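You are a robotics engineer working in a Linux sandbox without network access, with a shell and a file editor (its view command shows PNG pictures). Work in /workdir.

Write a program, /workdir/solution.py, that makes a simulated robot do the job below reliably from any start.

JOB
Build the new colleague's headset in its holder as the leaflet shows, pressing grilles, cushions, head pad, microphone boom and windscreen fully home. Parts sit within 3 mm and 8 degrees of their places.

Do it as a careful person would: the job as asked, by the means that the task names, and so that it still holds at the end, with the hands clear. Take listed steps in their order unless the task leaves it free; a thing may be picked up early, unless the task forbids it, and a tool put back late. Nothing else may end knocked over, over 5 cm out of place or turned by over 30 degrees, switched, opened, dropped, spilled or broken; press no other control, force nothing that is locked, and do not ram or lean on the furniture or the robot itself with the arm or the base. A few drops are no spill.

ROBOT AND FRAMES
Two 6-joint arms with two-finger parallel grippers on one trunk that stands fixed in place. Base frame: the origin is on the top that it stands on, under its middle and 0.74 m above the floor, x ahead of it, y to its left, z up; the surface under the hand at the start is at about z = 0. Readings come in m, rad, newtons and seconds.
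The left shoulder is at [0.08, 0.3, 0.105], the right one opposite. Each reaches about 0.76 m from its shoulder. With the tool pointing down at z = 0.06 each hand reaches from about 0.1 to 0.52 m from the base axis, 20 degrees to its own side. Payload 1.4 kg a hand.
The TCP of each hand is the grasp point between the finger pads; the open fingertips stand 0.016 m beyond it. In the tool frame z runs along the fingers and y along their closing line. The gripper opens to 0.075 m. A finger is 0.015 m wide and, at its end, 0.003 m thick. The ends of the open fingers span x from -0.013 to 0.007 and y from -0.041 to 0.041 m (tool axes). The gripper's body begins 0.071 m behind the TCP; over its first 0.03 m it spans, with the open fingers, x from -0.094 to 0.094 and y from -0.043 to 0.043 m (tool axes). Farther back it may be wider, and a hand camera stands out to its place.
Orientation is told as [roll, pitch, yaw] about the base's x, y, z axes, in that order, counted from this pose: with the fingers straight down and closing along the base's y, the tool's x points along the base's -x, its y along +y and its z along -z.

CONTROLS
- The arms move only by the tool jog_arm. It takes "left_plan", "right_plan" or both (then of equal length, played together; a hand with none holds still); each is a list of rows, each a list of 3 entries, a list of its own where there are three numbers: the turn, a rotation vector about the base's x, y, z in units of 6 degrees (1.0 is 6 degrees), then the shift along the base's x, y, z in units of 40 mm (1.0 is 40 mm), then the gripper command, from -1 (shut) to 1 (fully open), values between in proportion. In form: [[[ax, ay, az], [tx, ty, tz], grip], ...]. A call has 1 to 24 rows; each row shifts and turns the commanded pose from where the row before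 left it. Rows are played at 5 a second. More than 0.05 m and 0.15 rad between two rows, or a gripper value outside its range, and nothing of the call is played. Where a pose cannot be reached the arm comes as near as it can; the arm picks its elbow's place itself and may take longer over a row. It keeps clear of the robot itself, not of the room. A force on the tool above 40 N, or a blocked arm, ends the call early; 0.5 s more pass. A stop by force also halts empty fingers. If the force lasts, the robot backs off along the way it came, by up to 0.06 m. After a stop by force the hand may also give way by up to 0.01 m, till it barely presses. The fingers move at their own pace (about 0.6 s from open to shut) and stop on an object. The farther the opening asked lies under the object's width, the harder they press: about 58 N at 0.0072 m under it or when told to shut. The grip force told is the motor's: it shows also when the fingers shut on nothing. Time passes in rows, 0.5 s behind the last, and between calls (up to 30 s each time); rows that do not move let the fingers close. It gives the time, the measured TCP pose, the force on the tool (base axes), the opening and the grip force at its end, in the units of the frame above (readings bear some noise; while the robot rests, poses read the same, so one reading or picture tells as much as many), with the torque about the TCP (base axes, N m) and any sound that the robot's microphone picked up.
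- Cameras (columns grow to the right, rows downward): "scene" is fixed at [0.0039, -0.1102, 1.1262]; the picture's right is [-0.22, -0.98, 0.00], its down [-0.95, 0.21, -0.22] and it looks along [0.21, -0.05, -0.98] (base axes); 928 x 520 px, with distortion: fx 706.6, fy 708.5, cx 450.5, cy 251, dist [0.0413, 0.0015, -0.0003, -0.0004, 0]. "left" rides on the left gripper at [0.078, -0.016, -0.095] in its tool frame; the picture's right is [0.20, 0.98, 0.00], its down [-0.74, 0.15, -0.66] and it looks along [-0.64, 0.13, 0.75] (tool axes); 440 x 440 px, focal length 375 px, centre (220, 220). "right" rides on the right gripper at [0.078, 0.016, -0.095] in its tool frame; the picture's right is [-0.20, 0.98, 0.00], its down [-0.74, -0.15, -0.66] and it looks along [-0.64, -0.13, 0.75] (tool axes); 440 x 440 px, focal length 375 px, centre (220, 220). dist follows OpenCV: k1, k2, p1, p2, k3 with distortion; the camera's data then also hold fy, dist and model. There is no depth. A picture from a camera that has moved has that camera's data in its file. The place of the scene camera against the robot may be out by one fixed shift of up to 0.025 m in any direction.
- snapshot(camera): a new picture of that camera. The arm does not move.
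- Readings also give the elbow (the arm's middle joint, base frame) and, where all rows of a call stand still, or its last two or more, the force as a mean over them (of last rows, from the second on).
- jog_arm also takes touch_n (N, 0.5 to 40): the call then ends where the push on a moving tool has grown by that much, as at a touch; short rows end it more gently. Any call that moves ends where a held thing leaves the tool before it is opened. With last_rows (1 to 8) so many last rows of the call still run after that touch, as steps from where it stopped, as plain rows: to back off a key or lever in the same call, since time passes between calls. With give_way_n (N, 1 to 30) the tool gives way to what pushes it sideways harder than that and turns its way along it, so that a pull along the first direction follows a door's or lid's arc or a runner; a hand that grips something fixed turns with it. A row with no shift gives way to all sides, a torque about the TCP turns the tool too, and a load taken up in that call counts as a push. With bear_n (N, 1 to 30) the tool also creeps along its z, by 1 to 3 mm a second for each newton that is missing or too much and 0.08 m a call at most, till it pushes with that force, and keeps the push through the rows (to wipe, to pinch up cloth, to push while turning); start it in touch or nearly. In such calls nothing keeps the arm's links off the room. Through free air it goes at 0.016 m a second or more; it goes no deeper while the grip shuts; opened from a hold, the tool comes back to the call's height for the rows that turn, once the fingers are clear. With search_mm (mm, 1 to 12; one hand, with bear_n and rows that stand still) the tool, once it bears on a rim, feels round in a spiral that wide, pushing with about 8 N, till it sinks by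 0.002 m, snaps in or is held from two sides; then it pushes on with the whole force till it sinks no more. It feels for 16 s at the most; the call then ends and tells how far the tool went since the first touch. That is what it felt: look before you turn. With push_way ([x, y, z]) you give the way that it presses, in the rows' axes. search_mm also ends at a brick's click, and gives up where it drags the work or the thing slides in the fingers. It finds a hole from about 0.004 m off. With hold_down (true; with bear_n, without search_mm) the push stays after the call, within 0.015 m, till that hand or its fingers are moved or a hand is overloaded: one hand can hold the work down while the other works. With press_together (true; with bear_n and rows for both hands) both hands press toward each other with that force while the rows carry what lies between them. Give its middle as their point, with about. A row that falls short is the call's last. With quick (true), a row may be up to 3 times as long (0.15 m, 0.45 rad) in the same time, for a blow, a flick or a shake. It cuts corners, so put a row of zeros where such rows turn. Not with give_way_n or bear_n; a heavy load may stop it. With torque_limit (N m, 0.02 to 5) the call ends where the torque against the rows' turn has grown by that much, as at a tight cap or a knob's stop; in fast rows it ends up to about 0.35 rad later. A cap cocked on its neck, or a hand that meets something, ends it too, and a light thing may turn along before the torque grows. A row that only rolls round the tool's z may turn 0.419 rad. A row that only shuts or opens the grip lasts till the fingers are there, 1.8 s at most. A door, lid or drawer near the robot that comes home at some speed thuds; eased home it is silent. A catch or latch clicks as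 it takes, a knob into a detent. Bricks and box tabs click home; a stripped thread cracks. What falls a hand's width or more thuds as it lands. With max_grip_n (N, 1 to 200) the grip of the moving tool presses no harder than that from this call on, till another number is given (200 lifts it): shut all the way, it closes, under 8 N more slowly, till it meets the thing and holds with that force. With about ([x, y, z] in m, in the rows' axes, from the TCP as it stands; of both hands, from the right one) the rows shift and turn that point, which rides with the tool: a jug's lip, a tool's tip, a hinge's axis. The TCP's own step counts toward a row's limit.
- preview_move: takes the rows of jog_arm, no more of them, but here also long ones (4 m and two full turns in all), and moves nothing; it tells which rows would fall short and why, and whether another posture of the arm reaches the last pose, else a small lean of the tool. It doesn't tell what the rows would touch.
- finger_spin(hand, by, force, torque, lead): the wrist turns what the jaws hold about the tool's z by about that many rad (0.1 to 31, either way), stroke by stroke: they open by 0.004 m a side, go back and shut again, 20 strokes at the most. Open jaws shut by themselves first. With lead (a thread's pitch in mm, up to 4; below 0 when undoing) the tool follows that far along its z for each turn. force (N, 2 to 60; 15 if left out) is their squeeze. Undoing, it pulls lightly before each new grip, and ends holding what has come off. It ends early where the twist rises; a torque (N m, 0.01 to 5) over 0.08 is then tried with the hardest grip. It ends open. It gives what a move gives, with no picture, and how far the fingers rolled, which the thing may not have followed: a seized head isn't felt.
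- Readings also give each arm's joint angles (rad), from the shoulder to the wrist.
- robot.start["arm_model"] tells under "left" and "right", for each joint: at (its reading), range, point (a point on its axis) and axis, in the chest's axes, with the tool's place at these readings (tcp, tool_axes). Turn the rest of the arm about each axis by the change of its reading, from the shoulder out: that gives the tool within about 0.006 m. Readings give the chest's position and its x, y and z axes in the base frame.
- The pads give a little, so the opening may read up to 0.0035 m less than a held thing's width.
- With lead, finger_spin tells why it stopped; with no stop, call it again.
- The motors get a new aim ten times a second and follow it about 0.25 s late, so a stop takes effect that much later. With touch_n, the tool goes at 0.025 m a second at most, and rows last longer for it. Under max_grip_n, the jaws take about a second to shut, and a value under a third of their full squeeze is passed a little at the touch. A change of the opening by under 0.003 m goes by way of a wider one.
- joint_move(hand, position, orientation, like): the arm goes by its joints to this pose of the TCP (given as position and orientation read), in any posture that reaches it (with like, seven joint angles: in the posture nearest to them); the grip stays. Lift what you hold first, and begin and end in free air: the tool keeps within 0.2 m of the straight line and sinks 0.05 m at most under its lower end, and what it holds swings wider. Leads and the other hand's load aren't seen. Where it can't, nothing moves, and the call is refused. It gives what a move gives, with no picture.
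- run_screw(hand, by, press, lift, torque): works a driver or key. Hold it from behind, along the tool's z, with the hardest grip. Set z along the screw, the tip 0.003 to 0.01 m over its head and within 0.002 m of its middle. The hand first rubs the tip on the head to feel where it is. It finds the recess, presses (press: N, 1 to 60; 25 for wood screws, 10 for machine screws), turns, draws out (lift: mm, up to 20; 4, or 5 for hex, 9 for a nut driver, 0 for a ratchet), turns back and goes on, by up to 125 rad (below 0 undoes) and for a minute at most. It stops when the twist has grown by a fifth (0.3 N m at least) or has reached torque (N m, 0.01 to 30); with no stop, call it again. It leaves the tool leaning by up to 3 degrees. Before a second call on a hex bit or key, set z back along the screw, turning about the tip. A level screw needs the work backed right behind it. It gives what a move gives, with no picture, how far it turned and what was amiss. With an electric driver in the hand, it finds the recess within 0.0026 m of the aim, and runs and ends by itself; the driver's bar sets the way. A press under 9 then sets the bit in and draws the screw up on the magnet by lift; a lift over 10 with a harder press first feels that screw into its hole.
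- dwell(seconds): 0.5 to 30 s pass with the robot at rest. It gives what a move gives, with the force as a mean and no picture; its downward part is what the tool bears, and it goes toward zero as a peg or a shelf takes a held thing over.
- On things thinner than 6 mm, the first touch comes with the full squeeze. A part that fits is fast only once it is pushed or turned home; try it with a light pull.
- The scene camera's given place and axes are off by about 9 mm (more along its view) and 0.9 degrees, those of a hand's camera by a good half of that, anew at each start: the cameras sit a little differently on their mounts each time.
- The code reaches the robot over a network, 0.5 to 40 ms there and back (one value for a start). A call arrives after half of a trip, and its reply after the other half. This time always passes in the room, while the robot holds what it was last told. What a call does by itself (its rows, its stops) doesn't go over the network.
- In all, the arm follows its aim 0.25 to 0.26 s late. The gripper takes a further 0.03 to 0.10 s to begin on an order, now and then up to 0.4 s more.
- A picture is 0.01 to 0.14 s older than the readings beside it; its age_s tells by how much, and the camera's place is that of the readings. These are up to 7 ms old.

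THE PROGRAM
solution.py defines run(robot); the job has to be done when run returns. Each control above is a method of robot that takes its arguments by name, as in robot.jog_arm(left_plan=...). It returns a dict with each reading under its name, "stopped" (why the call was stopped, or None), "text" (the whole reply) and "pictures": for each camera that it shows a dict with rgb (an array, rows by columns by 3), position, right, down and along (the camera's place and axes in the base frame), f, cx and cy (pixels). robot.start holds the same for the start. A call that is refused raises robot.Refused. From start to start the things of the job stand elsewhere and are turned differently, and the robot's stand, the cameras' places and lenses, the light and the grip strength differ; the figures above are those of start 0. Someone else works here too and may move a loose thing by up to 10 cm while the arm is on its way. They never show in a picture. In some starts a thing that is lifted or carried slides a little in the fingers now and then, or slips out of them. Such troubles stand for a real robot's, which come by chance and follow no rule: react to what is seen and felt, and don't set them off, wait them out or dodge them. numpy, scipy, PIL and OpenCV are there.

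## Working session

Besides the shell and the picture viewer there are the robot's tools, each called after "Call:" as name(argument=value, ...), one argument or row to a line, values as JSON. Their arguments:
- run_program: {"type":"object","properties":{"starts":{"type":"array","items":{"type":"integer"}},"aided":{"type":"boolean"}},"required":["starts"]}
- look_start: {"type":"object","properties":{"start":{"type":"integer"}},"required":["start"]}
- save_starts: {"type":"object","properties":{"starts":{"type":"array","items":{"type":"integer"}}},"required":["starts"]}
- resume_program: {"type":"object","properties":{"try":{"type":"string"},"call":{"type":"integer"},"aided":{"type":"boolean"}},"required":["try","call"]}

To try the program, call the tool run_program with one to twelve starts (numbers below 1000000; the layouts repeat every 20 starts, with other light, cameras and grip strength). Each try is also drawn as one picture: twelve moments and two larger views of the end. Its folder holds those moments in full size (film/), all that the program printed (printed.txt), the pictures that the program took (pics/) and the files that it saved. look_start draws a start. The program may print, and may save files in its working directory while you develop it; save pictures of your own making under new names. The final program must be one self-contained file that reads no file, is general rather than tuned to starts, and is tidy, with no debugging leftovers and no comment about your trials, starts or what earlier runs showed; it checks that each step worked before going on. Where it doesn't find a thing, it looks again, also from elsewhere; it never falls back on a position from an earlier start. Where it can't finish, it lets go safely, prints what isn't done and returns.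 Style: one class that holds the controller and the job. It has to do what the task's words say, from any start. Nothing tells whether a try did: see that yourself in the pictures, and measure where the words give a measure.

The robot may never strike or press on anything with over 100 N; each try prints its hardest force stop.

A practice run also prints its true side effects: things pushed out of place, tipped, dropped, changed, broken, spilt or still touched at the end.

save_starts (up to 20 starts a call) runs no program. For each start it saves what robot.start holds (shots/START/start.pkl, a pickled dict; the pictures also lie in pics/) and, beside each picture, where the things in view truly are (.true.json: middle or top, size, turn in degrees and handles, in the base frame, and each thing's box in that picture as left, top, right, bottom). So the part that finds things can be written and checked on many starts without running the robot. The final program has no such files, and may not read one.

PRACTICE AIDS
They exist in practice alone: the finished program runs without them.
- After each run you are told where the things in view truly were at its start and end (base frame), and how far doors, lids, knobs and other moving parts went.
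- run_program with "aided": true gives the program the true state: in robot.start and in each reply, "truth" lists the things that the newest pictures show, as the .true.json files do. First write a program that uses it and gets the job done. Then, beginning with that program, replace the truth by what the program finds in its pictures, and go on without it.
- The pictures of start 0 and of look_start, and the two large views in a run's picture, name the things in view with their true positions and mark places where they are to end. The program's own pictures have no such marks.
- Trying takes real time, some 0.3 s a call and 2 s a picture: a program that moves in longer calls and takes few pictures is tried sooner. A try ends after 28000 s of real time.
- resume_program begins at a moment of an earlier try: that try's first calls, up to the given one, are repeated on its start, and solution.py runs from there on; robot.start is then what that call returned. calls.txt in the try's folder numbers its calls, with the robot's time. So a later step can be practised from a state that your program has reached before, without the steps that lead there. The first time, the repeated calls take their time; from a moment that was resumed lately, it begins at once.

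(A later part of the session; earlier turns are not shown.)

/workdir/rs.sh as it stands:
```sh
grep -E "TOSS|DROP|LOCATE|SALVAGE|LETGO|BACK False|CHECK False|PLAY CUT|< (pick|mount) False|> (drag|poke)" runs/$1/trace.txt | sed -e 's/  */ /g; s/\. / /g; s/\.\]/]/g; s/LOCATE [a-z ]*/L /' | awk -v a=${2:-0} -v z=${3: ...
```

```bash
cd /workdir; head -c 29000 src/6_handling.py
```

```text
    # ------------------------------------------------------------ finding parts

    def glance(self, point, span):
        """Surveys the table around a point with the hand that sees it best."""
        choices = [(arm, *self.outlooks(arm, point, span)) for arm in self.arms]
        for arm, poses, cost in sorted(choices, key=lambda choice: choice[2].min() + 0.5 * (not choice[0].calibrated)):
            self.prepare(arm)
            arm.grip = OPEN
            view = self.look_from(arm, poses, cost)
            if view is not None:
                return self.survey(view, arm)

    def prepare(self, arm):
        if not arm.calibrated and not self.calibrate(arm):
            raise RuntimeError(f"the {arm.name} hand's camera doesn't find the holder")

    def find(self, kind):
        """The loose parts of a kind. Follows the hints and searches the table by turns."""
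        followed = []
        for turn_number in range(70):
            known = [p for p in self.loose if p.kind is kind and all(distance(p.pose, T) > 0.03 for T in self.shunned)]
            if any(p.sure for p in known):
                return [p for p in known if p.sure]
            if known and turn_number % 3 < 2:
                hint = max(known, key=lambda p: p.score * 0.3 ** sum(distance(p.pose, T) < 0.04 for T in followed))
                followed.append(hint.pose)
                self.glance(hint.pose[:3, 3], 0.2)
                if kind.name in self.dropped and not any(p.sure for p in self.nearby(kind, hint.pose, 0.04)):
                    self.rummage(kind, hint.pose, 0.1)
                self.strike_off([p for p in self.nearby(kind, hint.pose, 0.03) if not p.sure])
            else:
                self.search()
        raise RuntimeError(f"no {kind.name} was found within reach")

    def nearby(self, kind, T, reach):
        return [p for p in self.loose if p.kind is kind and np.hypot(*(p.pose - T)[:2, 3]) < reach]

    def strike_off(self, parts):
        self.loose = [p for p in self.loose if not any(p is part for part in parts)]

    def search(self):
        """Looks where a part most likely lies unseen, and then at the whole table anew."""
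        bare = cv2.erode(self.bare.reshape(TABLE_GRID).astype(np.uint8), np.ones((5, 5), np.uint8))
        table = cv2.fillConvexPoly(np.zeros(TABLE_GRID), cv2.convexHull(cv2.findNonZero(bare)), 1).ravel()
        x, y, _ = carry(inverse(self.holder()), TABLE).T
        likely = (table > 0) & (TABLE[:, 0] > -0.05) & ((x < 0.19) | (abs(y) > 0.2))
        free = (abs(self.radii(TABLE).min(0) - 0.415) < 0.36) & (gaps(self.solids(), TABLE + 0.01 * UP) > 0.005)
        odds = self.odds * np.where(likely, 1, 0.01) * free
        point = TABLE[(cv2.blur(odds.reshape(TABLE_GRID), (31, 31)).ravel() * odds ** 0.25).argmax()]
        self.odds[np.linalg.norm(TABLE - point, axis=1) < 0.05] *= 0.3
        self.glance(point, 0.27)
        self.survey(self.overview())

    def miss(self, kind, point):
        """Notes that a part lies somewhere around this point."""
        self.odds += 10 * np.exp(-np.square((TABLE - point)[:, :2] / 0.09).sum(1))
        self.loose.append(Record(kind=kind, pose=flat(*point[:2], 0, kind.rest), score=1.0, sure=False))

    def look_around(self, point, span):
        """Views of a point from three sides, with the fingers well above what may lie there."""
        arm, views = self.arms[abs(self.radii(point) - 0.3).argmin()], []
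        self.prepare(arm)
        arm.grip = OPEN
        radial = np.arctan2(*(point[:2] - arm.model.point[0, :2])[::-1])
        for roll in (0, -75, 75):
            view = self.look_from(arm, *self.outlooks(arm, point, span, radial + np.radians([-20, 0, 20]) + roll * DEG, point[2] + 0.06))
            if view is None:
                continue
            if len(outline(view, self.assembly(), inverse(view.camera) @ self.holder()).points) > 250:
                self.see_holder(arm, view)
            self.survey(view, arm)
            view.hidden |= self.arms_in(view, arm)
            views.append(view)
        return views

    def locate(self, kind, point, reach, views, guesses):
        """The separate poses, within reach of a point, at which these views show a part that lies anyhow; the best first."""
        masked, solids, pitch = [], self.solids(frame=False), np.clip(kind.size[0] / 8, 0.003, 0.005)
        for view in views:
            T, known = inverse(view.camera) @ self.holder(), np.zeros_like(view.hidden)
            edges = pixels(view, carry(T, outline(view, PLATE_SHAPE + self.assembly(), T).points))
            known[tuple(np.int32(np.round(edges)).T[::-1])] = True
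            view.edges = edge_map(view, grown(known, 2))
            masked.append(Record(**{**vars(view), "hidden": view.hidden | grown(known, 2)}))
        cells = box(*[np.arange(-reach, reach, pitch)] * 2, np.arange(0.005, 0.095, pitch)) + point * (1, 1, 0)
        borne = np.minimum(gaps(self.solids(), cells), cells[:, 2]) < kind.size[0] / 2 + 0.003
        cells = coloured_cells(views, kind, cells[borne & (gaps(solids, cells) > 0.002)])
        fits, found = [], []
        for T in [T @ kind.core for T in guesses] + (rough_poses(views, kind, cells)[:8] if len(cells) else []):
            free = [self.blank_before(view, kind, T @ inverse(kind.core)) for view in masked]
            fits += [fit_in_views(free, kind, T @ flip @ inverse(kind.core)) for flip in attitudes(kind)[1]]
        for part in sorted(fits, key=lambda part: -part.score):
            if gaps(solids, (part.pose @ kind.core)[:3, 3]) > 0 and all(distance(part.pose, p.pose) > kind.size[0] for p in found):
                found.append(part)
        return found

    def rummage(self, kind, T, reach):
        """Looks from several sides for parts that lie anyhow around T, and lists them anew. What seemed to lie flat there
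        stays listed if these views tell nothing better."""
        point = (T @ kind.core)[:3, 3]
        views = self.look_around(point, 0.17 + 0.6 * reach)
        listed = self.nearby(kind, T, reach)
        self.strike_off(listed)
        found = [p for p in self.locate(kind, point, reach, views, [p.pose for p in listed][:4]) if p.score > 14]
        for part in found:
            self.strike_off(self.nearby(kind, part.pose, 0.03))
            if lies_flat(kind, part.pose):
                part.pose = flat(*part.pose[:2, 3], heading(part.pose), kind.rest)
        found = found or [p for p in listed if p.sure and lies_flat(kind, p.pose)]
        self.loose += found
        return found

    # ------------------------------------------------------------ planning

    def radii(self, points):
        """How far points lie from each arm's foot."""
        return np.array([np.linalg.norm(points[..., :2] - arm.model.point[0, :2], axis=-1) for arm in self.arms])

    def reach(self, arm, kind, T, opening, solids, back=0.04 * UP, grips=None, lean=np.pi / 2):
        """By grip and spin: the cost of having the fingers at a part that stands at T, and a step back from it."""
        tools = T @ kind.spins @ (kind.grips if grips is None else grips)[:, None]
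        upright = -tools[..., 2, 2]
        return (self.rate(arm, tools, opening, solids, 0.002) + self.rate(arm, shifted(tools, back), opening, solids)
                + np.where(upright > np.cos(lean), 4 - 4 * upright, np.inf) + 0.05 * self.effort(arm, tools))

    def reach_seat(self, arm, step, grips=None):
        """By grip and spin: the cost of bringing a part to its seat. The camera should be able to see its nose."""
        H, grips = self.holder(), step.kind.grips if grips is None else grips
        back = -H[:3, :3] @ step.way * (step.stroke + 0.015)
        radius, blind = np.linalg.norm(arm.model.point[0] - (H @ step.seat)[:3, 3]), grips[:, :3, 0] @ step.kind.nose < 0
        return (self.reach(arm, step.kind, H @ step.seat, step.kind.ajar, self.solids(frame=False), back, grips, step.lean)
                + 2 * radius + 10 * max(radius - 0.5, 0) + 2 * blind[:, None])

    def takes(self, kind, T, solids):
        """By arm and grip: the cost of taking a part that stands at T."""
        return np.array([self.reach(arm, kind, T, kind.wide, solids, kind.hover).min(1) for arm in self.arms])

    def cheapest(self, cost, part, place=None):
        arm, grip = np.unravel_index(cost.argmin(), cost.shape)
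        return Record(cost=cost.min(), arm=self.arms[arm], grip=part.kind.grips[grip], part=part, place=place)

    def plan(self, part, onward):
        """The cheapest way to take a part: for its seat at once, or to set it down in a handier place first.
        onward: by arm and grip, the cost of bringing it to its seat."""
        solids = self.solids(part)
        take = self.takes(part.kind, part.pose, solids)
        plans = [self.cheapest(take + onward, part)]
        if plans[0].cost > onward.min() + 1 and np.isfinite(take).any():
            for T in self.free_places(part.kind, self.arms[onward.min(1).argmin()], solids):
                there = self.takes(part.kind, T, solids)
                plans.append(self.cheapest(take + there + (there + onward).min() + 0.3, part, T))
        return min(plans, key=lambda plan: plan.cost)

    def free_places(self, kind, arm, solids):
        """Poses on the bare table for a part, the handiest for this arm first."""
        size = int((kind.size[0] / 2 + 0.02) / CELL) * 2 + 1
        bare = cv2.blur(self.bare.reshape(TABLE_GRID).astype(float), (size, size))[::6, ::6].ravel()
        cells = TABLE.reshape(*TABLE_GRID, 3)[::6, ::6].reshape(-1, 3)
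        room, radii = gaps(solids, cells) - kind.size[0] / 2, self.radii(cells)
        cost = (abs(radii[int(arm.side > 0)] - 0.3) + abs(np.minimum(radii[int(arm.side < 0)], 0.5) - 0.3)
                + 3 * np.maximum(0.06 - room, 0) + 0.5 * (1 - bare))
        order = [i for i in cost.argsort() if bare[i] > 0.8 and room[i] > 0.02][:12]
        return flat(*cells[order, :2].T[..., None], np.radians([0] if kind.round else ANY_TURN[::3]), kind.rest).reshape(-1, 4, 4)

    def rakes(self, part, angle):
        """Poses of the shut hand that draw a part in this direction, and their cost: with the fingertips
        on the table behind it, or hooked over its top edge."""
        x, _, z = carry(flat(0, 0, heading(part.pose) - angle, part.kind.rest), part.kind.hull).T
        slopes = np.tan(np.maximum(RAKE_TILTS, 0))
        behind = np.c_[x.min() - 0.008 - slopes * (z.max() - 0.004), 0 * slopes, 0.004 + 0 * slopes]
        hooked = 0 * behind + (x[z > z.max() - 0.003].min() - 0.005, 0, max(z.max() - 0.007, 0.004))
        swings = np.radians([0, 35, -35])[:, None, None]
        hands = spun(2, swings) @ spun(1, RAKE_TILTS) @ spun(2, np.radians([[90], [-90]])) @ DOWN @ pose(-TIPS)
        tools = flat(*part.pose[:2, 3], angle) @ pose(np.array([behind, hooked])[:, None, None]) @ hands
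        return tools, np.reshape([0, 0.4], (2, 1, 1, 1)) + abs(swings) + 1 + tools[..., 2, 2]

    def plan_drag(self, part):
        """The cheapest way to slide a part over the table to where there is more room and an easier reach."""
        kind, solids, plans = part.kind, self.solids(part), []
        turns = spun(2, np.radians([0] if kind.round else [0, 40, -40]))
        for angle in np.radians(np.arange(0, 360, 15)):
            ways = np.outer(np.linspace(0, 0.16, 17), spun(2, angle)[:3, 0])
            path = part.pose[:3, 3] + ways
            room = gaps(solids, path + 0.004 * UP) - kind.size[0] / 2
            blocked = np.maximum.accumulate(room < min(room[0] - 0.002, 0.008))
            cost = 8 * np.maximum(abs(self.radii(path).min(0) - 0.31) - 0.1, 0) + 25 * np.maximum(0.05 - room, 0)
            tools, strain = self.rakes(part, angle)
            for arm in self.arms:
                start = strain + sum(self.rate(arm, shifted(tools, z * UP), 0, solids) for z in (0, 0.03)) / 3
                for end in [end for end in (3, 6, 9, 12, 16) if not blocked[end] and np.isfinite(start).any()]:
                    best = start.argsort(None)[:20]
                    hands = tools.reshape(-1, 4, 4)[best]
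                    total = start.flat[best] + sum(self.rate(arm, shifted(hands, k * ways[end]), 0, solids) for k in (0.5, 1)) / 3
                    plans.append(Record(cost=total.min() + cost[end] + 0.02 * end + self.random.uniform(0, 0.15),
                                        arm=arm, tool=hands[total.argmin()], way=ways[end]))
        plans = sorted(plans, key=lambda plan: plan.cost)[:30]
        for plan in plans:
            plan.cost += 2 * np.mean([np.isinf(self.takes(kind, shifted(T, plan.way), solids)).all() for T in part.pose @ turns])
        return min(plans, key=lambda plan: plan.cost, default=Record(cost=np.inf))

    def plan_salvage(self, part):
        """The cheapest way to take a part that lies anyhow. The fingers may graze the headset's frame."""
        solids, plans = self.solids(part, frame=False), []
        for width, grips, strain in grips_anyhow(part.kind, part.pose):
            tools = part.pose @ grips
            for arm in self.arms:
                for play in (0.014, 0.007):
                    opening = min(width + play, OPEN)
                    balls = np.vstack(hand_balls(arm.side, opening))
                    room = (gaps(FRAME_SOLIDS, carry(inverse(self.holder()) @ tools, balls[:, :3])) - balls[:, 3]).min(1)
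                    cost = (strain + self.rate(arm, tools, opening, solids) + np.maximum(1 - room / 0.002, 0) ** 2 - 60 * play
                            + self.rate(arm, shifted(tools, part.kind.hover), opening, solids) + self.random.uniform(0, 0.2)
                            + 3 * max(self.radii(part.pose[:3, 3])[int(arm.side > 0)] - 0.4, 0))
                    plans.append(Record(cost=cost.min(), arm=arm, grip=grips[cost.argmin()], width=width, opening=opening))
        return min(plans, key=lambda plan: plan.cost, default=Record(cost=np.inf))

    def tipped_places(self, arm):
        """Poses on the bare table that the held part can take with the hand aslant, the most upright first."""
        kind, solids = arm.held, self.solids()
        parts = (spun(2, np.radians(ANY_TURN[::3]))[:, None] @ spun(1, np.radians(np.arange(-70, 71, 5))) @ DOWN @ self.part())
        parts = shifted(parts, -(parts @ kind.middle)[..., :3, 3] * (1, 1, 0) - carry(parts, kind.hull)[..., 2:].min(-2) * UP)
        spots = np.unique(self.free_places(kind, arm, solids)[:, :3, 3] * (1, 1, 0), axis=0)
        parts = shifted(parts, spots[:, None, None]).reshape(-1, 4, 4)
        cost = self.rate(arm, shifted(parts @ inverse(self.part()), 0.002 * UP), self.release_width(arm), solids, 0.002)
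        cost += 3 * slant(kind, parts) + 15 * np.maximum(0.1 - gaps(solids, parts[:, :3, 3]), 0)
        return parts[cost.argsort()[:10]]

    # ------------------------------------------------------------ handling parts

    def see_part(self, arm, kind):
        """Corrects the estimate by the part that lies before the fingers."""
        return self.learn(self.blank_before(self.look(arm), kind, self.part()), kind.shape,
                          lambda x: inverse(self.camera(arm, x)) @ self.part(x), PART, spread((0.002, 0.002, 0.001), 0.05), 0.3)

    def see_held(self, arm, view):
        """Corrects the estimate by the part in the fingers, and blanks it out of the view."""
        def seen_as(x):
            return inverse(self.eye(arm, x)) @ self.part(x)

        self.loosen(PART, spread((0.0002, 0.00005, 0.0002), (0.003, 0.01, 0.005)))
        shape, free = arm.held.shape, self.blank_before(view, arm.held, self.tool(arm) @ self.part())
        covered = len(outline(free, shape, seen_as(self.x)).points) < 15
        seen = covered or self.learn(free, shape, seen_as, PART, spread((0.003, 0.0003, 0.003), (0.03, 0.12, 0.03)))
        view.hidden = view.hidden | grown(paint(view, shape, seen_as(self.x)), 3)
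        return seen

    def hover(self, arm, T, opening):
        """Goes to T with the fingers open this wide. False if the hand doesn't get there."""
        arm.grip = opening
        if not self.travel(arm, T):
            arm.barred.append(self.solve(arm, T)[0])
            return False
        if abs(self.width(arm) - opening) > 0.002:
            self.set_grip(arm, opening)
        return True

    def still_there(self, arm, part):
        """Looks whether a part still lies where it was seen, if only half in view. If so, that is now the part at hand."""
        kind, view = part.kind, self.look(arm)
        self.strike_off(self.nearby(kind, part.pose, 0.015))
        self.survey(view, arm)
        near = [p for p in self.nearby(kind, part.pose, 0.04) if p.sure]
        if not near:
            found = fit_part(self.blank_known(view, arm), kind, part.pose)
            near = [Record(kind=kind, pose=laid_flat(view, found.pose, kind.rest), score=found.score, sure=True)]
            if min(found.support, found.shown, likeness(view, kind, near[0].pose)) < 0.3:
                arm.barred.append(self.joints(arm))
                self.miss(kind, part.pose[:3, 3])
                return False
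            self.loose += near
        self.part_anchor = near[0].pose
        self.forget(PART, spread((0.005, 0.005, 0.0002), (0.002, 0.002, 0.1)))
        return distance(near[0].pose, part.pose) < 0.015

    def drag(self, part):
        """Slides a part that can't be taken where it lies."""
        kind, plan = part.kind, self.plan_drag(part)
        if not np.isfinite(plan.cost):
            return self.shunned.append(part.pose)
        arm, over = plan.arm, (kind.size[2] + 0.012 - carry(plan.tool, [TIPS])[0, 2]) * UP
        self.prepare(arm)
        middle = (part.pose[:3, 3] - carry(plan.tool, [TIPS])[0]) * (0.5, 0.5, 0)
        if (self.hover(arm, shifted(plan.tool, middle + over + 0.015 * UP), 0) and self.still_there(arm, part)
                and self.see_part(arm, kind)):
            start = shifted(plan.tool, (self.part() - part.pose)[:3, 3])
            self.steer(arm, shifted(start, over))
            for share in np.linspace(0, 1, 2 + int(np.linalg.norm(plan.way) / 0.02)):
                self.press(arm, shifted(start, share * plan.way), TIPS, -0.5 * UP)
            self.relax(arm)
            self.steer(arm, shifted(start, plan.way + over + 0.02 * UP))
            self.strike_off(self.nearby(kind, self.part(), 0.02))
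            self.miss(kind, self.part()[:3, 3] + plan.way)

    def pick(self, arm, part, grip):
        """Takes a loose part with this grip. False if it isn't where it was seen, or wasn't caught."""
        kind = part.kind
        self.prepare(arm)
        spin = kind.spins[self.reach(arm, kind, part.pose, kind.wide, self.solids(part), kind.hover, grip[None]).argmin()]
        if not (self.hover(arm, shifted(part.pose @ spin @ grip, kind.hover), kind.wide) and self.still_there(arm, part)):
            return False
        turns = np.linalg.norm(step_between(self.part() @ kind.spins @ grip, self.tool(arm))[:, 3:], axis=1)
        if turns.min() > 0.25 or not self.grasp(arm, kind, kind.spins[turns.argmin()] @ grip, kind.caught):
            return False
        self.lift(arm)
        return self.see_held(arm, self.look(arm))

    def salvage(self, part):
        """Takes a part that lies askew or on the holder, and sets it down on the table as upright as the hand can turn it."""
        kind, plan = part.kind, self.plan_salvage(part)
        if not np.isfinite(plan.cost):
            return self.shunned.append(part.pose)
        arm = plan.arm
        self.prepare(arm)
        if not self.hover(arm, shifted(part.pose @ plan.grip, kind.hover), plan.opening):
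            return
        self.part_anchor = part.pose
        self.forget(PART, spread(0.003, 0.05))
        if self.see_part(arm, kind) and self.grasp(arm, kind, plan.grip, (0.6 * plan.width, plan.width + 0.003)):
            if self.back_off(arm, UP):
                self.lift(arm)
                self.see_held(arm, self.look(arm))
                return self.put_down(arm, self.tipped_places(arm))
            self.let_go(arm, plan.opening)
        self.strike_off(self.nearby(kind, self.part(), 0.02))
        self.miss(kind, part.pose[:3, 3])

    def grasp(self, arm, kind, grip, caught):
        """Comes down on the part at hand, guided by the camera, and shuts the fingers. Goes back up if that fails.
        caught: between which widths the fingers hold the part."""
        across, opening = (self.part() @ grip)[:3, 1], arm.grip
        there = all(self.steer(arm, shifted(self.part() @ grip, height * (UP - across * across[2]))) and self.see_part(arm, kind)
                    for height in (kind.size[2] + 0.01, 0.003))
        there = there and (not lies_flat(kind, self.part()) or self.feel_table(arm)) and self.steer(arm, self.part() @ grip)
        for tolerance in (0.0012, 0.0015, 0.0018, 0.0022, 0.003) if there else ():
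            self.see_part(arm, kind)
            if self.trim(arm, self.part() @ grip, PADS, -UP, tolerance, 0.7 * tolerance):
                break
        if not there or distance(self.tool(arm), self.part() @ grip) > 0.004:
            arm.barred.append(self.solve(arm, self.part() @ grip)[0])
            self.lift(arm)
            return False
        slip, arm.caught = step_between(inverse(grip), inverse(self.tool(arm)) @ self.part()), caught
        self.set_grip(arm, 0, max_grip_n=30)
        self.strike_off(self.nearby(kind, self.part(), 0.02))
        if not self.holds(arm):
            self.miss(kind, self.part()[:3, 3])
            self.let_go(arm, opening)
            return False
        arm.held, self.part_anchor = kind, nudge(inverse(grip), slip * (1, 0, 1, kind.round, 1, kind.round))
        self.forget(PART, spread((0.001, 0.0005, 0.0006), (0.015, 0.03, 0.03)))
        return True

    def release_width(self, arm):
        return min(self.width(arm) + 0.023, OPEN)

    def let_go(self, arm, opening):
        arm.held = None
        self.set_grip(arm, opening)
        self.lift(arm)

    def put_down(self, arm, places):
        """Sets the held part down on the table, at the first of these places that it gets to."""
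        kind, opening = arm.held, self.release_width(arm)
        for T in places:
            cost = self.reach(arm, kind, shifted(T, 0.005 * UP), opening, self.solids(), grips=inverse(self.part())[None])[0]
            T = T @ kind.spins[cost.argmin()]
            if np.isfinite(cost.min()) and self.travel(arm, shifted(T @ inverse(self.part()), 0.035 * UP)):
                self.see_held(arm, self.look(arm))
                self.steer(arm, shifted(T @ inverse(self.part()), 0.004 * UP))
                self.press(arm, T @ inverse(self.part()), self.part()[:3, 3], -2 * UP)
                self.relax(arm)
                self.loose.append(Record(kind=kind, pose=flat(*(self.tool(arm) @ self.part())[:2, 3], heading(T), kind.rest),
                                         score=1.0, sure=lies_flat(kind, T)))
                return self.let_go(arm, opening)
        raise RuntimeError(f"the {kind.name} can't be set down")

    def empty_hands(self):
        for arm in self.arms:
            if arm.held is not None:
                self.put_down(arm, [*self.free_places(arm.held, arm, self.solids()), *self.tipped_places(arm)])

    def follow_drop(self, arm):
        """Draws a hand up from where its part left it, and looks for that: below, and in the headset if that is near."""
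        kind, arm.held, below = arm.held, None, flat(*(self.tool(arm) @ self.part())[:2, 3], 0, 0.03)
        self.lift(arm)
        self.dropped[kind.name] = below
        if not self.rummage(kind, below, 0.13):
            self.miss(kind, below[:3, 3])
            if distance(below, self.holder()) < 0.25:
                self.rummage(kind, self.holder() @ pose((0.04, 0, 0.03)), 0.13)

    def fetch(self, step, noise):
        """Does the next thing that it takes to get a step's part into a hand. Gives the arm once that is done."""
        kind, parts = step.kind, self.find(step.kind)
        if kind.name in self.dropped:
            parts = self.rummage(kind, min(parts, key=lambda p: lies_flat(kind, p.pose)).pose, 0.035)[:1]
            if not parts or not lies_flat(kind, parts[0].pose):
                return self.salvage(*parts) if parts else None
        onward = np.array([self.reach_seat(arm, step).min(1) for arm in self.arms])
        onward += self.random.uniform(0, noise, onward.shape)
        plan = min((self.plan(part, onward) for part in parts), key=lambda plan: plan.cost)
        if not np.isfinite(plan.cost):
            self.drag(plan.part)
        elif self.pick(plan.arm, plan.part, plan.grip):
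            if plan.place is None:
                return plan.arm
            self.put_down(plan.arm, [plan.place, *self.free_places(kind, plan.arm, self.solids())])
```

```bash
cd /workdir; tail -c +29001 src/6_handling.py; cat src/7_building.py src/9_run.py
```

```text
    # ------------------------------------------------------------ building

    def see_work(self, arm):
        """Looks at the held part and at the headset in one picture."""
        view = self.look(arm)
        return self.see_held(arm, view) and self.see_holder(arm, view)

    def aim_at(self, step, seat, back):
        """The tool's pose with the held part this far before its seat."""
        return self.holder() @ shifted(seat, -step.way * back) @ inverse(self.part())

    def nose(self, step):
        """The held part's leading end in the tool's frame."""
        return carry(self.part(), [step.kind.nose])[0]

    def off_seat(self, arm, step):
        """How far the held part's nose still has to go, and how far it lies beside its way."""
        off = carry(step.seat - inverse(self.holder()) @ self.tool(arm) @ self.part(), [step.kind.nose])[0]
        return off @ step.way, np.linalg.norm(np.cross(off, step.way))

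    def unlatched(self):
        """How many of the mounted parts' catches are open, by the sounds heard."""
        return sum(s.snaps for s in self.mounted) - self.snaps + self.pops

    def line_up(self, arm, step, seat):
        """Brings the held part's nose just before its seat's mouth."""
        way = self.holder()[:3, :3] @ step.way
        self.steer(arm, self.aim_at(step, seat, step.stroke + 0.003))
        for tolerance in np.geomspace(0.0007, 0.0018, 9):
            if not self.see_work(arm):
                return False
            if self.trim(arm, self.aim_at(step, seat, step.stroke + 0.002), self.nose(step), way, tolerance, 0.002):
                return True
        return self.see_work(arm) and self.off_seat(arm, step)[1] < 0.0025

    def push_home(self, arm, step, seat):
        """Pushes the held part in, harder each time it sticks, till it snaps or, if it only rests there, is down."""
        way, snaps, stuck = self.holder()[:3, :3] @ step.way, self.snaps, 0
        short = self.off_seat(arm, step)[0]
        for _ in range(len(step.forces) + 6):
            force, nose, before = step.forces[stuck], step.kind.nose, short
            rock = step.wobble * (stuck > 2) * np.array([0, np.cos(2.4 * stuck), np.sin(2.4 * stuck)])
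            aim = self.aim_at(step, seat @ pose(nose, turn(rock)) @ pose(-nose), max(short - 0.008, min(short, 0) - 0.002))
            self.press(arm, aim, self.nose(step), way * force)
            if self.snaps > snaps:
                return True
            self.loosen(HOLDER, spread((0.0003, 0.0003, 0), (0, 0, 0.003)))
            self.see_work(arm)
            short, aside = self.off_seat(arm, step)
            if aside > 0.004 and not step.wobble or force > 8 and short > step.stroke - 0.0015:
                return False
            if short < 0.0013 and (not step.snaps or force > 8 and not step.wobble):
                return True
            stuck += before - short < 0.003
            if stuck == len(step.forces):
                break
        return not step.wobble and short < 0.0017

    def back_off(self, arm, way):
        """Draws the hand a little out of the headset. If the headset comes along, the hand returns and this is False."""
        start, before = self.tool(arm), self.camera(arm, self.x)
        self.shift(arm, 0.007 * way)
        view = self.look(arm)
        if arm.held is not None:
            self.see_held(arm, view)
        stayed, came = (free_fit(view, self.assembly(), T @ self.holder(), spread(0.0007, 0.003), 2).support
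                        for T in (pose(), view.camera @ inverse(before)))
        if came > stayed + 0.1:
            self.steer(arm, start)
        return came <= stayed + 0.1

    def draw_out(self, arm, step, seat):
        """Takes the held part back to before its seat. False if it is stuck there."""
        short, aside = self.off_seat(arm, step)
        free = short > step.stroke or step.kind.lying and aside > 0.005 or self.back_off(arm, -self.holder()[:3, :3] @ step.way)
        if free:
            self.steer(arm, self.aim_at(step, seat, step.stroke + 0.012), 0.005)
        return free

    def release(self, arm):
        """Opens the fingers in the headset, less wide where they wedge in it, and draws them out."""
        kind, arm.held = arm.held, None
        self.set_grip(arm, kind.ajar)
        for attempt in range(3):
            if attempt or self.width(arm) < kind.ajar - 0.0009:
                self.set_grip(arm, (kind.width + self.width(arm)) / 2)
            if self.back_off(arm, UP):
                break
        self.shift(arm, 0.033 * UP)
        self.loosen(HOLDER, spread((0.0005, 0.0005, 0), (0, 0, 0.005)))

    def mount(self, arm, step):
        """Puts the held part into its seat and lets go. False if it didn't get there."""
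        kind = step.kind
        cost = self.reach_seat(arm, step, inverse(self.part())[None])[0]
        seat = step.seat @ kind.spins[cost.argmin()]
        if not (np.isfinite(cost.min()) and self.travel(arm, self.aim_at(step, seat, step.stroke + 0.018))):
            return False
        for _ in range(4):
            seen = self.see_work(arm)
            if np.linalg.norm(carry(kind.spins @ inverse(self.part()), [PADS]) - kind.pinch, axis=2).min() > step.leeway:
                break
            home = seen and self.line_up(arm, step, seat) and self.push_home(arm, step, seat)
            self.relax(arm)
            if not home and self.draw_out(arm, step, seat):
                continue
            snapped, grip = step.snaps and self.unlatched() < 0, inverse(self.part())
            self.release(arm)
            if self.sits(arm, step, seat) or snapped:
                return True
            if not self.grasp(arm, kind, grip, kind.caught):
                self.miss(kind, (self.holder() @ seat)[:3, 3])
                break
            if not self.draw_out(arm, step, seat):
                self.release(arm)
                return True
        return False

    def sits(self, arm, step, seat):
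        """Looks whether the part that was let go lies in line with its seat. As it lies, it becomes the part at hand."""
        view = self.look(arm)
        self.mounted.append(step)
        self.see_holder(arm, view)
        self.mounted.pop()
        T = self.holder() @ seat
        view, doubt = self.blank_before(view, step.kind, T), spread((0.002, 0.002, 0.001), (0.03, 0.03, 0.1))
        found = max((free_fit(view, step.kind.shape, start, doubt, 4) for start in shifted(T, AROUND)), key=lambda f: f.support)
        self.part_anchor = pose(laid_flat(view, found.pose, T[2, 3])[:3, 3], T[:3, :3])
        self.forget(PART, doubt)
        aside = np.cross((inverse(self.holder()) @ self.part() - seat)[:3, 3], step.way)
        return found.support > 0.3 and np.linalg.norm(aside) < 0.0025

    def poke(self, step):
        """Presses a mounted part on with the fingertips till a catch snaps."""
        H, solids, snaps = self.holder(), self.solids(frame=False), self.snaps
        way, leans = H[:3, :3] @ step.way, np.radians([0, 12, -12, 24, -24])
        hands = (spun(2, heading(H) + np.radians([[90], [-90]])) @ spun(1, leans) @ DOWN @ pose(-TIPS)).reshape(-1, 4, 4)
        tools = shifted(hands, carry(H @ step.seat, [step.poke[:3]])[0])
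        cost = np.array([self.rate(arm, shifted(tools, -0.012 * way), step.poke[3], solids) + 4 * tools[:, 2, 2]
                         + 2 * np.linalg.norm(arm.model.point[0] - H[:3, 3]) for arm in self.arms])
        which, best = np.unravel_index(cost.argmin(), cost.shape)
        arm, tool = self.arms[which], inverse(H) @ tools[best]
        self.prepare(arm)
        arm.grip = step.poke[3]
        if np.isfinite(cost.min()) and self.travel(arm, shifted(self.holder() @ tool, 0.02 * (UP - way))):
            self.see_holder(arm, self.look(arm))
            self.steer(arm, shifted(self.holder() @ tool, -0.006 * way))
            for force in sorted(set(step.forces))[1:]:
                if self.snaps == snaps:
                    self.press(arm, self.holder() @ tool, TIPS, way * force)
            self.relax(arm)
            self.steer(arm, shifted(self.holder() @ tool, -0.006 * way))
            self.lift(arm)

    def fasten(self):
        """Presses the mounted parts home again, the latest first, as long as a catch is open."""
        for step in [s for s in self.mounted[::-1] if s.snaps] * 2:
            if self.unlatched() > 0:
                self.poke(step)
        if self.unlatched() > 0:
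            print("One of these parts wasn't heard to snap in:", ", ".join(s.kind.name for s in self.mounted if s.snaps))
        self.snaps += self.unlatched()

    def inspect(self, arm):
        """Makes sure that the headset still lies in its holder."""
        self.loosen(HOLDER, spread((0.002, 0.002, 0), (0, 0, 0.02)))
        for span in (0.2, 0.27, 0.16):
            view = self.look_from(arm, *self.outlooks(arm, carry(self.holder(), [(0.03, 0, 0.04)])[0], span))
            if view is not None and self.see_holder(arm, view):
                return
        raise RuntimeError("the headset isn't seen in its holder")

    def carry_out(self, step):
        for attempt in range(50):
            try:
                self.empty_hands()
                self.fasten()
                arm = self.fetch(step, 0.02 * attempt)
                if arm is not None:
                    if self.mount(arm, step):
                        return self.mounted.append(step)
                    self.empty_hands()
                    self.inspect(arm)
            except InterruptedError as drop:
                self.follow_drop(*drop.args)
        raise RuntimeError(f"the {step.kind.name} doesn't get into its place")

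    def build(self):
        try:
            self.get_bearings()
            for step in STEPS:
                self.carry_out(step)
            self.fasten()
        except (RuntimeError, self.robot.Refused) as trouble:
            print(f"Stopped: {trouble}. Not mounted:", ", ".join(s.kind.name for s in STEPS[len(self.mounted):]))
        try:
            self.empty_hands()
            for arm in self.arms:
                self.park(arm)
        except (RuntimeError, InterruptedError, self.robot.Refused) as trouble:
            print(f"The hands aren't clear: {trouble}")


def run(robot):
    HeadsetBuilder(robot).build()
```

```bash
cd /workdir; cat inject.py; cat devrun.py; sh rs.sh 041_start18 | tail -50
```

```text
"""Dev only: builds the headset but lets chosen parts fall first."""
from devrun import *
from headset import *
def toss(b,arm,step,rng,on):
    kind=step.kind; H=b.holder(); G=inverse(b.part())
    if on:
        seat=step.seat[:3,3]*(1,1,0)*(1 if not kind.lying else 0)+(0,.05*kind.lying,0)
        P=carry(H,[seat+np.r_[rng.normal(0,.012,2)+(.008,0),.078+.012*kind.lying]])[0]; tilts=np.radians([0])
    else:
        P=b.free_places(kind,arm,b.solids())[0][:3,3]+rng.uniform(.055,.085)*UP; tilts=np.radians([130,-130,115,-115,100,-100,85,-85,65,-65])
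    T=(pose(P)@spun(2,np.radians(np.arange(0,360,15)))[:,None]@spun(1,tilts)@G).reshape(-1,4,4)
    c=b.rate(arm,T,kind.wide,b.solids(),.002,b.load(arm))+np.tile(np.arange(len(tilts))//2,24)*2+.1*b.effort(arm,T)
    if not(np.isfinite(c.min()) and b.travel(arm,T[c.argmin()])): return
    arm.held=None; arm.grip=kind.wide
    b.shift(arm,np.r_[rng.normal(0,.008,2),.005]); arm.held=kind
    b.log('TOSS',kind.name,'on' if on else 'table'); dump(b,'t%d_%d'%(len(b.mounted),len(b.robot.calls)),False)
    raise InterruptedError(arm)
def job(b,on={},tries=3):
    """on: step number -> drop over the holder (1) or over the table (0); repeated till a salvage was needed."""
    rng=np.random.default_rng(int(abs(b.robot.start['left_joint angles'][1])*1e6)); count={}; mount,salvage=b.mount,b.salvage
    def faulty(arm,step):
        i=len(b.mounted)
        if i in on and count.get(i,0)<tries:
            count[i]=count.get(i,0)+1; toss(b,arm,step,rng,on[i])
        return mount(arm,step)
    def noted(part):
        count[len(b.mounted)]=99; return salvage(part)
    b.mount,b.salvage=faulty,noted
    b.build()
"""Dev shim: records every call for offline replay, logs fits."""
import sys,pickle,shutil,os,time,traceback; sys.path.insert(0,'/workdir')
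import numpy as np
np.set_printoptions(precision=3,suppress=True,linewidth=200)
class Recorder:
    def __init__(s,robot):
        s.r=robot; s.start=robot.start; s.Refused=robot.Refused; s.calls=[]; shutil.copy('/workdir/headset.py','headset_used.py')
    def __getattr__(s,name):
        def call(**kw):
            r=getattr(s.r,name)(**kw)
            s.calls.append((name,kw,{k:({c:{a:b for a,b in p.items() if a!='rgb'} for c,p in v.items()} if k=='pictures' else v) for k,v in r.items() if k!='text' or r.get('stopped') or name=='preview_move'}))
            return r
        return call
    def save(s): pickle.dump((s.start,s.calls),open('calls.pkl','wb'))
def piclist(folder,calls):
    import glob
    f=sorted((p for p in glob.glob(folder+'/pics/*.png') if not os.path.basename(p).startswith('000')),key=lambda p:int(os.path.basename(p).split('_')[0]))
    k=[i+1 for i,c in enumerate(calls) if c[0]=='snapshot']
    return dict(zip(k,f[-len(k):] if len(f)>len(k) else f))
class Replay:
    Refused=type('Refused',(Exception,),{})
    def __init__(s,folder):
        s.folder=folder; s.start,s.all=pickle.load(open(folder+'/calls.pkl','rb')); s.calls=[]; s.pics=piclist(folder,s.all)
    def __getattr__(s,name):
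        import cv2
        def call(**kw):
            if len(s.calls)>=len(s.all): raise SystemExit
            n,k,r=s.all[len(s.calls)]; s.calls.append((n,k,r))
            if n!=name: print('DIVERGED at',len(s.calls),n,name); raise SystemExit
            r=dict(r); r['pictures']={c:{**p,'rgb':cv2.imread(s.pics[len(s.calls)])[...,::-1].copy()} for c,p in r.get('pictures',{}).items()}
            return r
        return call
def traced(H,robot,out):
    """Subclass of the builder that writes what it does to out."""
    B=H.HeadsetBuilder; last={}
    def log(*a): print(f'[{len(robot.calls)}]',*a,file=out,flush=True)
    if not hasattr(H,'_bf'): H._bf=H.best_fit
    def bf(*a): last['f']=H._bf(*a); last['a']=a; last.setdefault('all',[]).append((last['f'],a)); return last['f']
    H.best_fit=bf
    class T(B):
        def learn(s,view,shape,seen_as,*a,**k):
            last['all']=[]; x0=s.x.copy(); G=seen_as(s.x); ok=B.learn(s,view,shape,seen_as,*a,**k); N=seen_as(s.x)
            f,last['a']=min(last['all'],key=lambda fa:np.linalg.norm(H.step_between(fa[0].pose,N)*(1,1,1,.03,.03,.03))) if ok else max(last['all'],key=lambda fa:fa[0].support); d=H.step_between(G,f.pose)*1000
            log('  learn',sys._getframe(1).f_code.co_name,('ok' if f is last['all'][0][0] else 'WIDE %.2f'%last['all'][0][0].support) if ok else 'NO','sup %.2f n %d surp %.0f'%(f.support,f.count,f.surprise),d.round(1))
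            if hasattr(T,'hook'): T.hook(s,view,shape,f,ok,sys._getframe(1).f_code.co_name)
            return ok
        def play(s,arm,aims,*a,**k):
            try: ok=B.play(s,arm,aims,*a,**k)
            except InterruptedError:
                log('  DROP',arm.held.name,s.reading['stopped'],'w %.1f'%(s.width(arm)*1000),(s.tool(arm)@s.part())[:3,3],'inH',(H.inverse(s.holder())@s.tool(arm)@s.part())[:3,3],s.reading.get('heard','')); raise
            if s.reading.get('heard'): log('  HEARD',s.reading['heard'])
            if not ok: log('  PLAY CUT',s.reading['stopped'],[(k,v) for k,v in s.reading.items() if 'reach' in k])
            return ok
        def refused_leg(s,arm,p):
            r=B.refused_leg(s,arm,p)
            if r: log('  REFUSED',r,len(p),robot.calls[-1][2]['text'][-150:].replace(chr(10),' '))
            return r
        def back_off(s,arm,way):
            z=s.tool(arm); r=B.back_off(s,arm,way); log('  BACK',r,'stayed %.2f came %.2f'%tuple(f.support for f,a in last['all'][-2:]),'moved %.1f'%(H.distance(z,s.tool(arm))*1000),'w %.1f'%(s.width(arm)*1000)); return r
        def press(s,arm,T,point,force):
            r=B.press(s,arm,T,point,force); log('  press %.0f'%np.linalg.norm(force),'F',np.round(s.reading[arm.name+'_ft_force'],1)); return r
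        def see_work(s,arm):
            r=B.see_work(s,arm); st=H.STEPS[len(s.mounted)]
            if arm.held is not None:
                e=H.step_between(st.seat@st.kind.spins,H.inverse(s.holder())@s.tool(arm)@s.part()); e=e[np.linalg.norm(e[:,3:],axis=1).argmin()]
                log('  work',r,(e*1000).round(1),'w %.1f'%(s.width(arm)*1000))
            return r
        def feel_table(s,arm):
            z=s.tool(arm,s.x*1)[2,3]; x0=s.x.copy(); r=B.feel_table(s,arm); log('  FEEL',r,'shift %.1f'%((s.tool(arm,x0)[2,3]-s.tool(arm)[2,3])*1000),'tip now %.1f'%(H.carry(s.tool(arm),[H.TIPS])[0,2]*1000),'F',s.robot.calls[-2][2][arm.name+'_ft_force'],'mount',((s.x-x0)[arm.first+H.MOUNT[:3]]*1000).round(1)); return r
        def sits(s,arm,step,seat):
            r=B.sits(s,arm,step,seat)
            log('  CHECK',r,step.kind.name,'%.2f'%max(f.support for f,a in last['all'][-7:]),(H.step_between(s.holder()@seat,s.part())[:3]*1000).round(1))
            return r
        def locate(s,kind,point,reach,views,g):
            F=B.locate(s,kind,point,reach,views,g); Hh=H.inverse(s.holder())
            log('  LOCATE',kind.name,reach,len(views),*['| %.0f %s slant %.0f'%(f.score,((Hh@f.pose@kind.middle)[:3,3]*1000).round(),H.slant(kind,f.pose)/H.DEG) for f in F[:3]]); return F
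        def plan_salvage(s,part):
            if os.path.basename(os.getcwd())!='tmp': dump(s,'v%d_%d'%(len(s.mounted),len(robot.calls)),False)
            p=B.plan_salvage(s,part)
            log('  SALVAGE cost %.2f'%p.cost,*([p.arm.name,'w %.0f open %.0f tilt %.0f'%(p.width*1000,p.opening*1000,np.arccos(-(part.pose@p.grip)[2,2])/H.DEG)] if np.isfinite(p.cost) else [])); return p
        def let_go(s,arm,opening):
            if arm.held is not None: log('  LETGO slant %.0f'%(H.slant(arm.held,s.tool(arm)@s.part())/H.DEG),'w %.1f'%(s.width(arm)*1000))
            else: log('  LETGO empty w %.1f'%(s.width(arm)*1000))
            return B.let_go(s,arm,opening)
        def mount(s,arm,step):
            if 'calls.pkl' not in os.listdir('.') and os.path.basename(os.getcwd())!='tmp': dump(s,'s%d_%d'%(len(s.mounted),len(robot.calls)),False)
            return T._mount(s,arm,step)
    def wrap(name):
        f=getattr(B,name)
        def g(s,*a,**k):
            d=' '.join(getattr(getattr(v,'kind',v),'name','') for v in a if not isinstance(v,(np.ndarray,list))); log('>',name,d); r=f(s,*a,**k)
            if isinstance(r,(bool,np.bool_,float,str)) or r is None: log('<',name,r)
            return r
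        setattr(T,'_mount' if name=='mount' else name,g)
    for n in TRACE:
        if hasattr(B,n): wrap(n)
    T.log=staticmethod(log); T.last=last
    return T
TRACE='inspect poke calibrate glance search pick drag put_down mount line_up push_home follow_drop rummage salvage carry_out'.split()
def go(robot,job,**more):
    import headset as H
    R=Recorder(robot); T=traced(H,R,open('trace.txt','w')); t=time.process_time()
    try: job(T(R))
    except RuntimeError as e: print('ERR',e)
    finally: R.save(); print('cpu %.0f'%(time.process_time()-t))

def dump(b,name,say=True):
    """Saves the builder's state for resume_program (call number = len(calls)+base)."""
    import headset as H
    class P(pickle.Pickler):
        def persistent_id(s,o):
            for i,k in enumerate(H.KINDS):
                if o is k: return ('k',i)
            for i,k in enumerate(H.STEPS):
                if o is k: return ('s',i)
    P(open(name+'.state','wb')).dump({k:v for k,v in vars(b).items() if k not in ('robot','mount','salvage')}); b.log('STATE',name)
    if say: print('state',name,'at call',len(b.robot.calls))
def restore(b,path):
    import headset as H
    class U(pickle.Unpickler):
        def persistent_load(s,p): return (H.KINDS if p[0]=='k' else H.STEPS)[p[1]]
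    vars(b).update(U(open(path,'rb')).load())
def truth(b,name,near=None):
    """True place of the named thing in the newest pictures of an aided run."""
    for n,k,r in b.robot.calls[::-1]:
        if n=='snapshot' and 'truth' in r:
            t=[t for t in r['truth'] if t['name']==name]
            return t
[43] TOSS radio board on
[55] L 0.13 3 | 18 [-6 48 45] slant 25 | -7 [-6 42 57] slant 147
[66] L 0.035 3 | 15 [-6 49 45] slant 21 | -7 [-5 48 59] slant 178
[66] SALVAGE cost 1.07 right w 16 open 23 tilt 36
[95] LETGO slant 19 w 10.9
[128] L 0.035 3 | 51 [-91 223 3] slant 1
[206] TOSS battery table
[218] L 0.13 3 | 1 [-158 210 7] slant 5
[228] L 0.035 2 | 29 [-153 211 4] slant 2
[253] TOSS battery table
[264] L 0.13 2 | 31 [-147 192 5] slant 2
[279] L 0.035 3 | 4 [-153 190 8] slant 3
[300] TOSS battery table
[315] L 0.13 3 | 29 [-50 243 9] slant 91
[326] L 0.035 3 | 27 [-49 243 6] slant 92
[326] SALVAGE cost 2.58 right w 11 open 25 tilt 18
[351] LETGO slant 90 w 10.2
[367] L 0.035 3 | 26 [-127 163 6] slant 93
[367] SALVAGE cost 0.86 left w 25 open 39 tilt 2
[393] LETGO slant 58 w 24.1
[412] L 0.035 3 | 21 [-133 200 7] slant 87
[412] SALVAGE cost -0.31 right w 25 open 39 tilt 36
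[435] LETGO slant 11 w 24.1
[451] L 0.035 3 | 39 [-115 206 5] slant 0
[558] TOSS speaker on
[569] L 0.13 3 | 12 [ 9 -52 56] slant 15 | -0 [-0 46 60] slant 21
[580] L 0.13 3 | 21 [ 9 -53 54] slant 6 | -0 [ 0 49 62] slant 30
[590] L 0.035 3 | 18 [ 9 -52 54] slant 8
[590] SALVAGE cost -0.55 right w 36 open 50 tilt 10
[620] LETGO slant 1 w 34.7
[634] L 0.035 3 | 63 [-129 176 6] slant 4
[726] TOSS grille table
[738] L 0.13 3 | 79 [-140 231 11] slant 13
[752] L 0.035 3 | 312 [-139 233 4] slant 0
[774] TOSS grille table
[786] L 0.13 3 | 71 [-146 235 12] slant 13 | -43 [-30 158 5] slant 1
[800] L 0.035 3 | 220 [-142 234 3] slant 1
[925] LETGO slant 1 w 57.1
[985] TOSS head pad on
[996] L 0.13 3
[1006] L 0.13 3
[1020] L 0.1 3
[1049] L 0.1 0 | 0 [-182 562 12] slant 0 | 0 [-220 485 12] slant 0
[1095] L 0.1 0 | 0 [-199 -103 12] slant 0
```

```bash
cd /workdir; sh rs.sh 041_start1 | wc -l; sh rs.sh 041_start1 | grep -E "TOSS|SALVAGE" | cut -c1-140
```

```text
99
[59] TOSS radio board table
[208] TOSS battery on
[230] SALVAGE cost 1.23 right w 13 open 20 tilt 7
[326] TOSS speaker table
[431] TOSS speaker table
[449] SALVAGE cost 3.00 left w 36 open 50 tilt 42
[492] SALVAGE cost 2.87 right w 36 open 50 tilt 36
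[543] SALVAGE cost 2.78 right w 36 open 50 tilt 36
[633] SALVAGE cost 2.99 right w 36 open 50 tilt 36
[688] SALVAGE cost 2.90 right w 36 open 50 tilt 30
[744] SALVAGE cost 2.98 right w 36 open 50 tilt 30
[800] SALVAGE cost 2.86 right w 36 open 50 tilt 30
[833] SALVAGE cost 2.91 right w 36 open 50 tilt 30
[867] SALVAGE cost 2.98 right w 36 open 50 tilt 36
[1092] SALVAGE cost 0.41 left w 36 open 50 tilt 12
[1254] TOSS grille table
[1545] TOSS head pad table
[1568] SALVAGE cost 0.42 right w 52 open 66 tilt 30
[1617] SALVAGE cost 0.59 right w 52 open 66 tilt 6
[1666] SALVAGE cost 0.98 right w 52 open 66 tilt 6
[1710] SALVAGE cost 1.00 left w 52 open 66 tilt 6
[1752] SALVAGE cost -0.43 left w 52 open 66 tilt 30
```

```bash
cd /workdir; sh rs.sh 041_start1 430 3000; cat runs/041_start1/printed.txt | tail -20
```

```text
[431] TOSS speaker table
[443] L 0.13 3 | 47 [-188 122 10] slant 179 | 40 [-95 206 11] slant 175
[449] L 0.035 2 | 17 [-190 123 8] slant 176
[449] SALVAGE cost 3.00 left w 36 open 50 tilt 42
[480] LETGO slant 101 w 34.6
[492] L 0.035 3 | 15 [-94 205 6] slant 176
[492] SALVAGE cost 2.87 right w 36 open 50 tilt 36
[516] L 0.1 3 | 4 [-94 205 6] slant 176 | -4 [-26 105 49] slant 59
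[529] L 0.1 2 | 30 [-95 208 8] slant 179 | -8 [-118 46 28] slant 130 | -13 [-253 102 81] slant 114
[543] L 0.035 3 | 16 [-93 205 6] slant 175
[543] SALVAGE cost 2.78 right w 36 open 50 tilt 36
[567] L 0.1 3 | 15 [-94 205 6] slant 176 | -6 [-25 106 43] slant 143
[578] L 0.035 3 | 12 [-94 206 6] slant 177
[592] L 0.1 2 | 28 [-95 207 7] slant 180 | -3 [-109 37 13] slant 117 | -34 [-170 151 6] slant 179
[606] L 0.035 3 | 12 [-94 205 6] slant 177
[619] L 0.1 2 | 28 [-95 208 8] slant 180 | 12 [-150 150 11] slant 87 | -23 [-248 146 85] slant 107
[633] L 0.035 3 | 17 [-94 206 6] slant 176
[633] SALVAGE cost 2.99 right w 36 open 50 tilt 36
[656] L 0.1 3 | 8 [-94 205 7] slant 177 | -5 [-25 111 45] slant 139
[674] L 0.1 3 | 42 [-96 206 11] slant 179 | -0 [-108 42 27] slant 63 | -51 [-162 163 5] slant 178
[688] L 0.035 3 | 14 [-94 206 6] slant 176
[688] SALVAGE cost 2.90 right w 36 open 50 tilt 30
[712] L 0.1 3 | 14 [-95 206 7] slant 176 | -6 [-26 106 48] slant 58
[730] L 0.1 3 | 37 [-97 206 12] slant 179 | -6 [-108 46 16] slant 117 | -52 [-166 152 5] slant 179
[744] L 0.035 3 | 18 [-94 206 6] slant 175
[744] SALVAGE cost 2.98 right w 36 open 50 tilt 30
[767] L 0.1 3 | 11 [-95 205 7] slant 177 | -4 [-26 113 46] slant 41
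[786] L 0.1 3 | 36 [-96 207 9] slant 175 | -6 [-103 47 14] slant 132 | -55 [-171 148 6] slant 179
[800] L 0.035 3 | 20 [-94 206 6] slant 176
[800] SALVAGE cost 2.86 right w 36 open 50 tilt 30
[822] L 0.1 3 | 22 [-96 206 7] slant 176 | -13 [-22 107 45] slant 46 | -47 [-20 243 6] slant 179
[833] L 0.035 3 | 15 [-94 206 6] slant 175
[833] SALVAGE cost 2.91 right w 36 open 50 tilt 30
[857] L 0.1 3 | 22 [-95 205 6] slant 176 | -11 [-21 107 45] slant 47
[867] L 0.035 3 | 18 [-95 206 6] slant 176
[867] SALVAGE cost 2.98 right w 36 open 50 tilt 36
[893] LETGO slant 102 w 34.6
[912] L 0.1 3 | -1 [-31 87 54] slant 28 | -45 [-153 140 5] slant 178 | -53 [-121 198 7] slant 179
[929] L 0.1 3 | -0 [162 -20 61] slant 104 | -5 [ 228 -138 63] slant 102 | -17 [ 211 -143 29] slant 117
[953] L 0.1 3 | -6 [-99 38 18] slant 119 | -43 [-138 206 4] slant 178 | -52 [-175 152 8] slant 178
[970] L 0.1 3 | -4 [ 43 181 14] slant 77
[989] L 0.1 3 | -1 [-95 43 12] slant 109
[1005] L 0.1 3 | -5 [-223 165 60] slant 35 | -15 [-222 191 87] slant 60 | -34 [-154 140 5] slant 178
[1031] L 0.1 3 | -8 [ 36 173 13] slant 134 | -44 [ 38 109 5] slant 180
[1047] L 0.1 3 | 2 [ 34 167 13] slant 151 | -5 [-93 43 14] slant 141 | -54 [-43 98 6] slant 179
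[1069] L 0.1 3 | -73 [-18 335 6] slant 3
[1086] L 0.1 3 | 43 [-155 143 21] slant 89 | 0 [-289 202 88] slant 90 | -15 [-237 112 63] slant 152
[1092] L 0.035 2 | 16 [-153 143 19] slant 90
[1092] SALVAGE cost 0.41 left w 36 open 50 tilt 12
[1122] LETGO slant 38 w 34.6
[1137] L 0.035 3 | 70 [-135 182 5] slant 2
[1194] L 0.035 3 | 52 [-90 199 3] slant 4
[1254] TOSS grille table
[1269] L 0.13 3 | 234 [-138 196 5] slant 0 | -60 [-45 59 7] slant 179
[1279] L 0.035 3 | 264 [ 45 175 4] slant 1
[1337] L 0.035 3 | 195 [-138 195 7] slant 1
[1448] LETGO slant 0 w 56.9
[1545] TOSS head pad table
[1557] L 0.13 3 | 73 [-100 91 10] slant 101 | -20 [-103 52 14] slant 85
[1568] L 0.035 3 | 94 [-99 90 15] slant 102
[1568] SALVAGE cost 0.42 right w 52 open 66 tilt 30
[1598] LETGO slant 24 w 51.6
[1617] L 0.035 3 | 96 [-113 180 11] slant 90
[1617] SALVAGE cost 0.59 right w 52 open 66 tilt 6
[1646] LETGO slant 50 w 51.4
[1666] L 0.035 3 | 93 [-136 181 11] slant 90
[1666] SALVAGE cost 0.98 right w 52 open 66 tilt 6
[1691] LETGO slant 60 w 51.4
[1710] L 0.035 3 | 86 [-132 180 11] slant 90
[1710] SALVAGE cost 1.00 left w 52 open 66 tilt 6
[1736] LETGO slant 55 w 51.4
[1752] L 0.035 3 | 79 [-135 176 12] slant 76
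[1752] SALVAGE cost -0.43 left w 52 open 66 tilt 30
[1778] PLAY CUT None [('left hand out of reach, approached as far as the arm can', 'row 2 (row 2: joint 4 at its end (1 is at the shoulder); short by 
[1778] LETGO slant 12 w 51.4
[1780] PLAY CUT None [('left hand out of reach, approached as far as the arm can', 'row 1 (row 1: joint 4 at its end (1 is at the shoulder); short by 
[1781] PLAY CUT None [('left hand out of reach, approached as far as the arm can', 'row 1 (row 1: joint 4 at its end (1 is at the shoulder); short by 
[1782] PLAY CUT None [('left hand out of reach, approached as far as the arm can', 'row 1 (row 1: joint 4 at its end (1 is at the shoulder); short by 
[1792] L 0.035 3 | -11 [-99 190 11] slant 98
[1796] L 0.1 0 | 0 [-209 -159 12] slant 0
Stopped: no head pad was found within reach. Not mounted: head pad, microphone boom, windscreen
cpu 475
```

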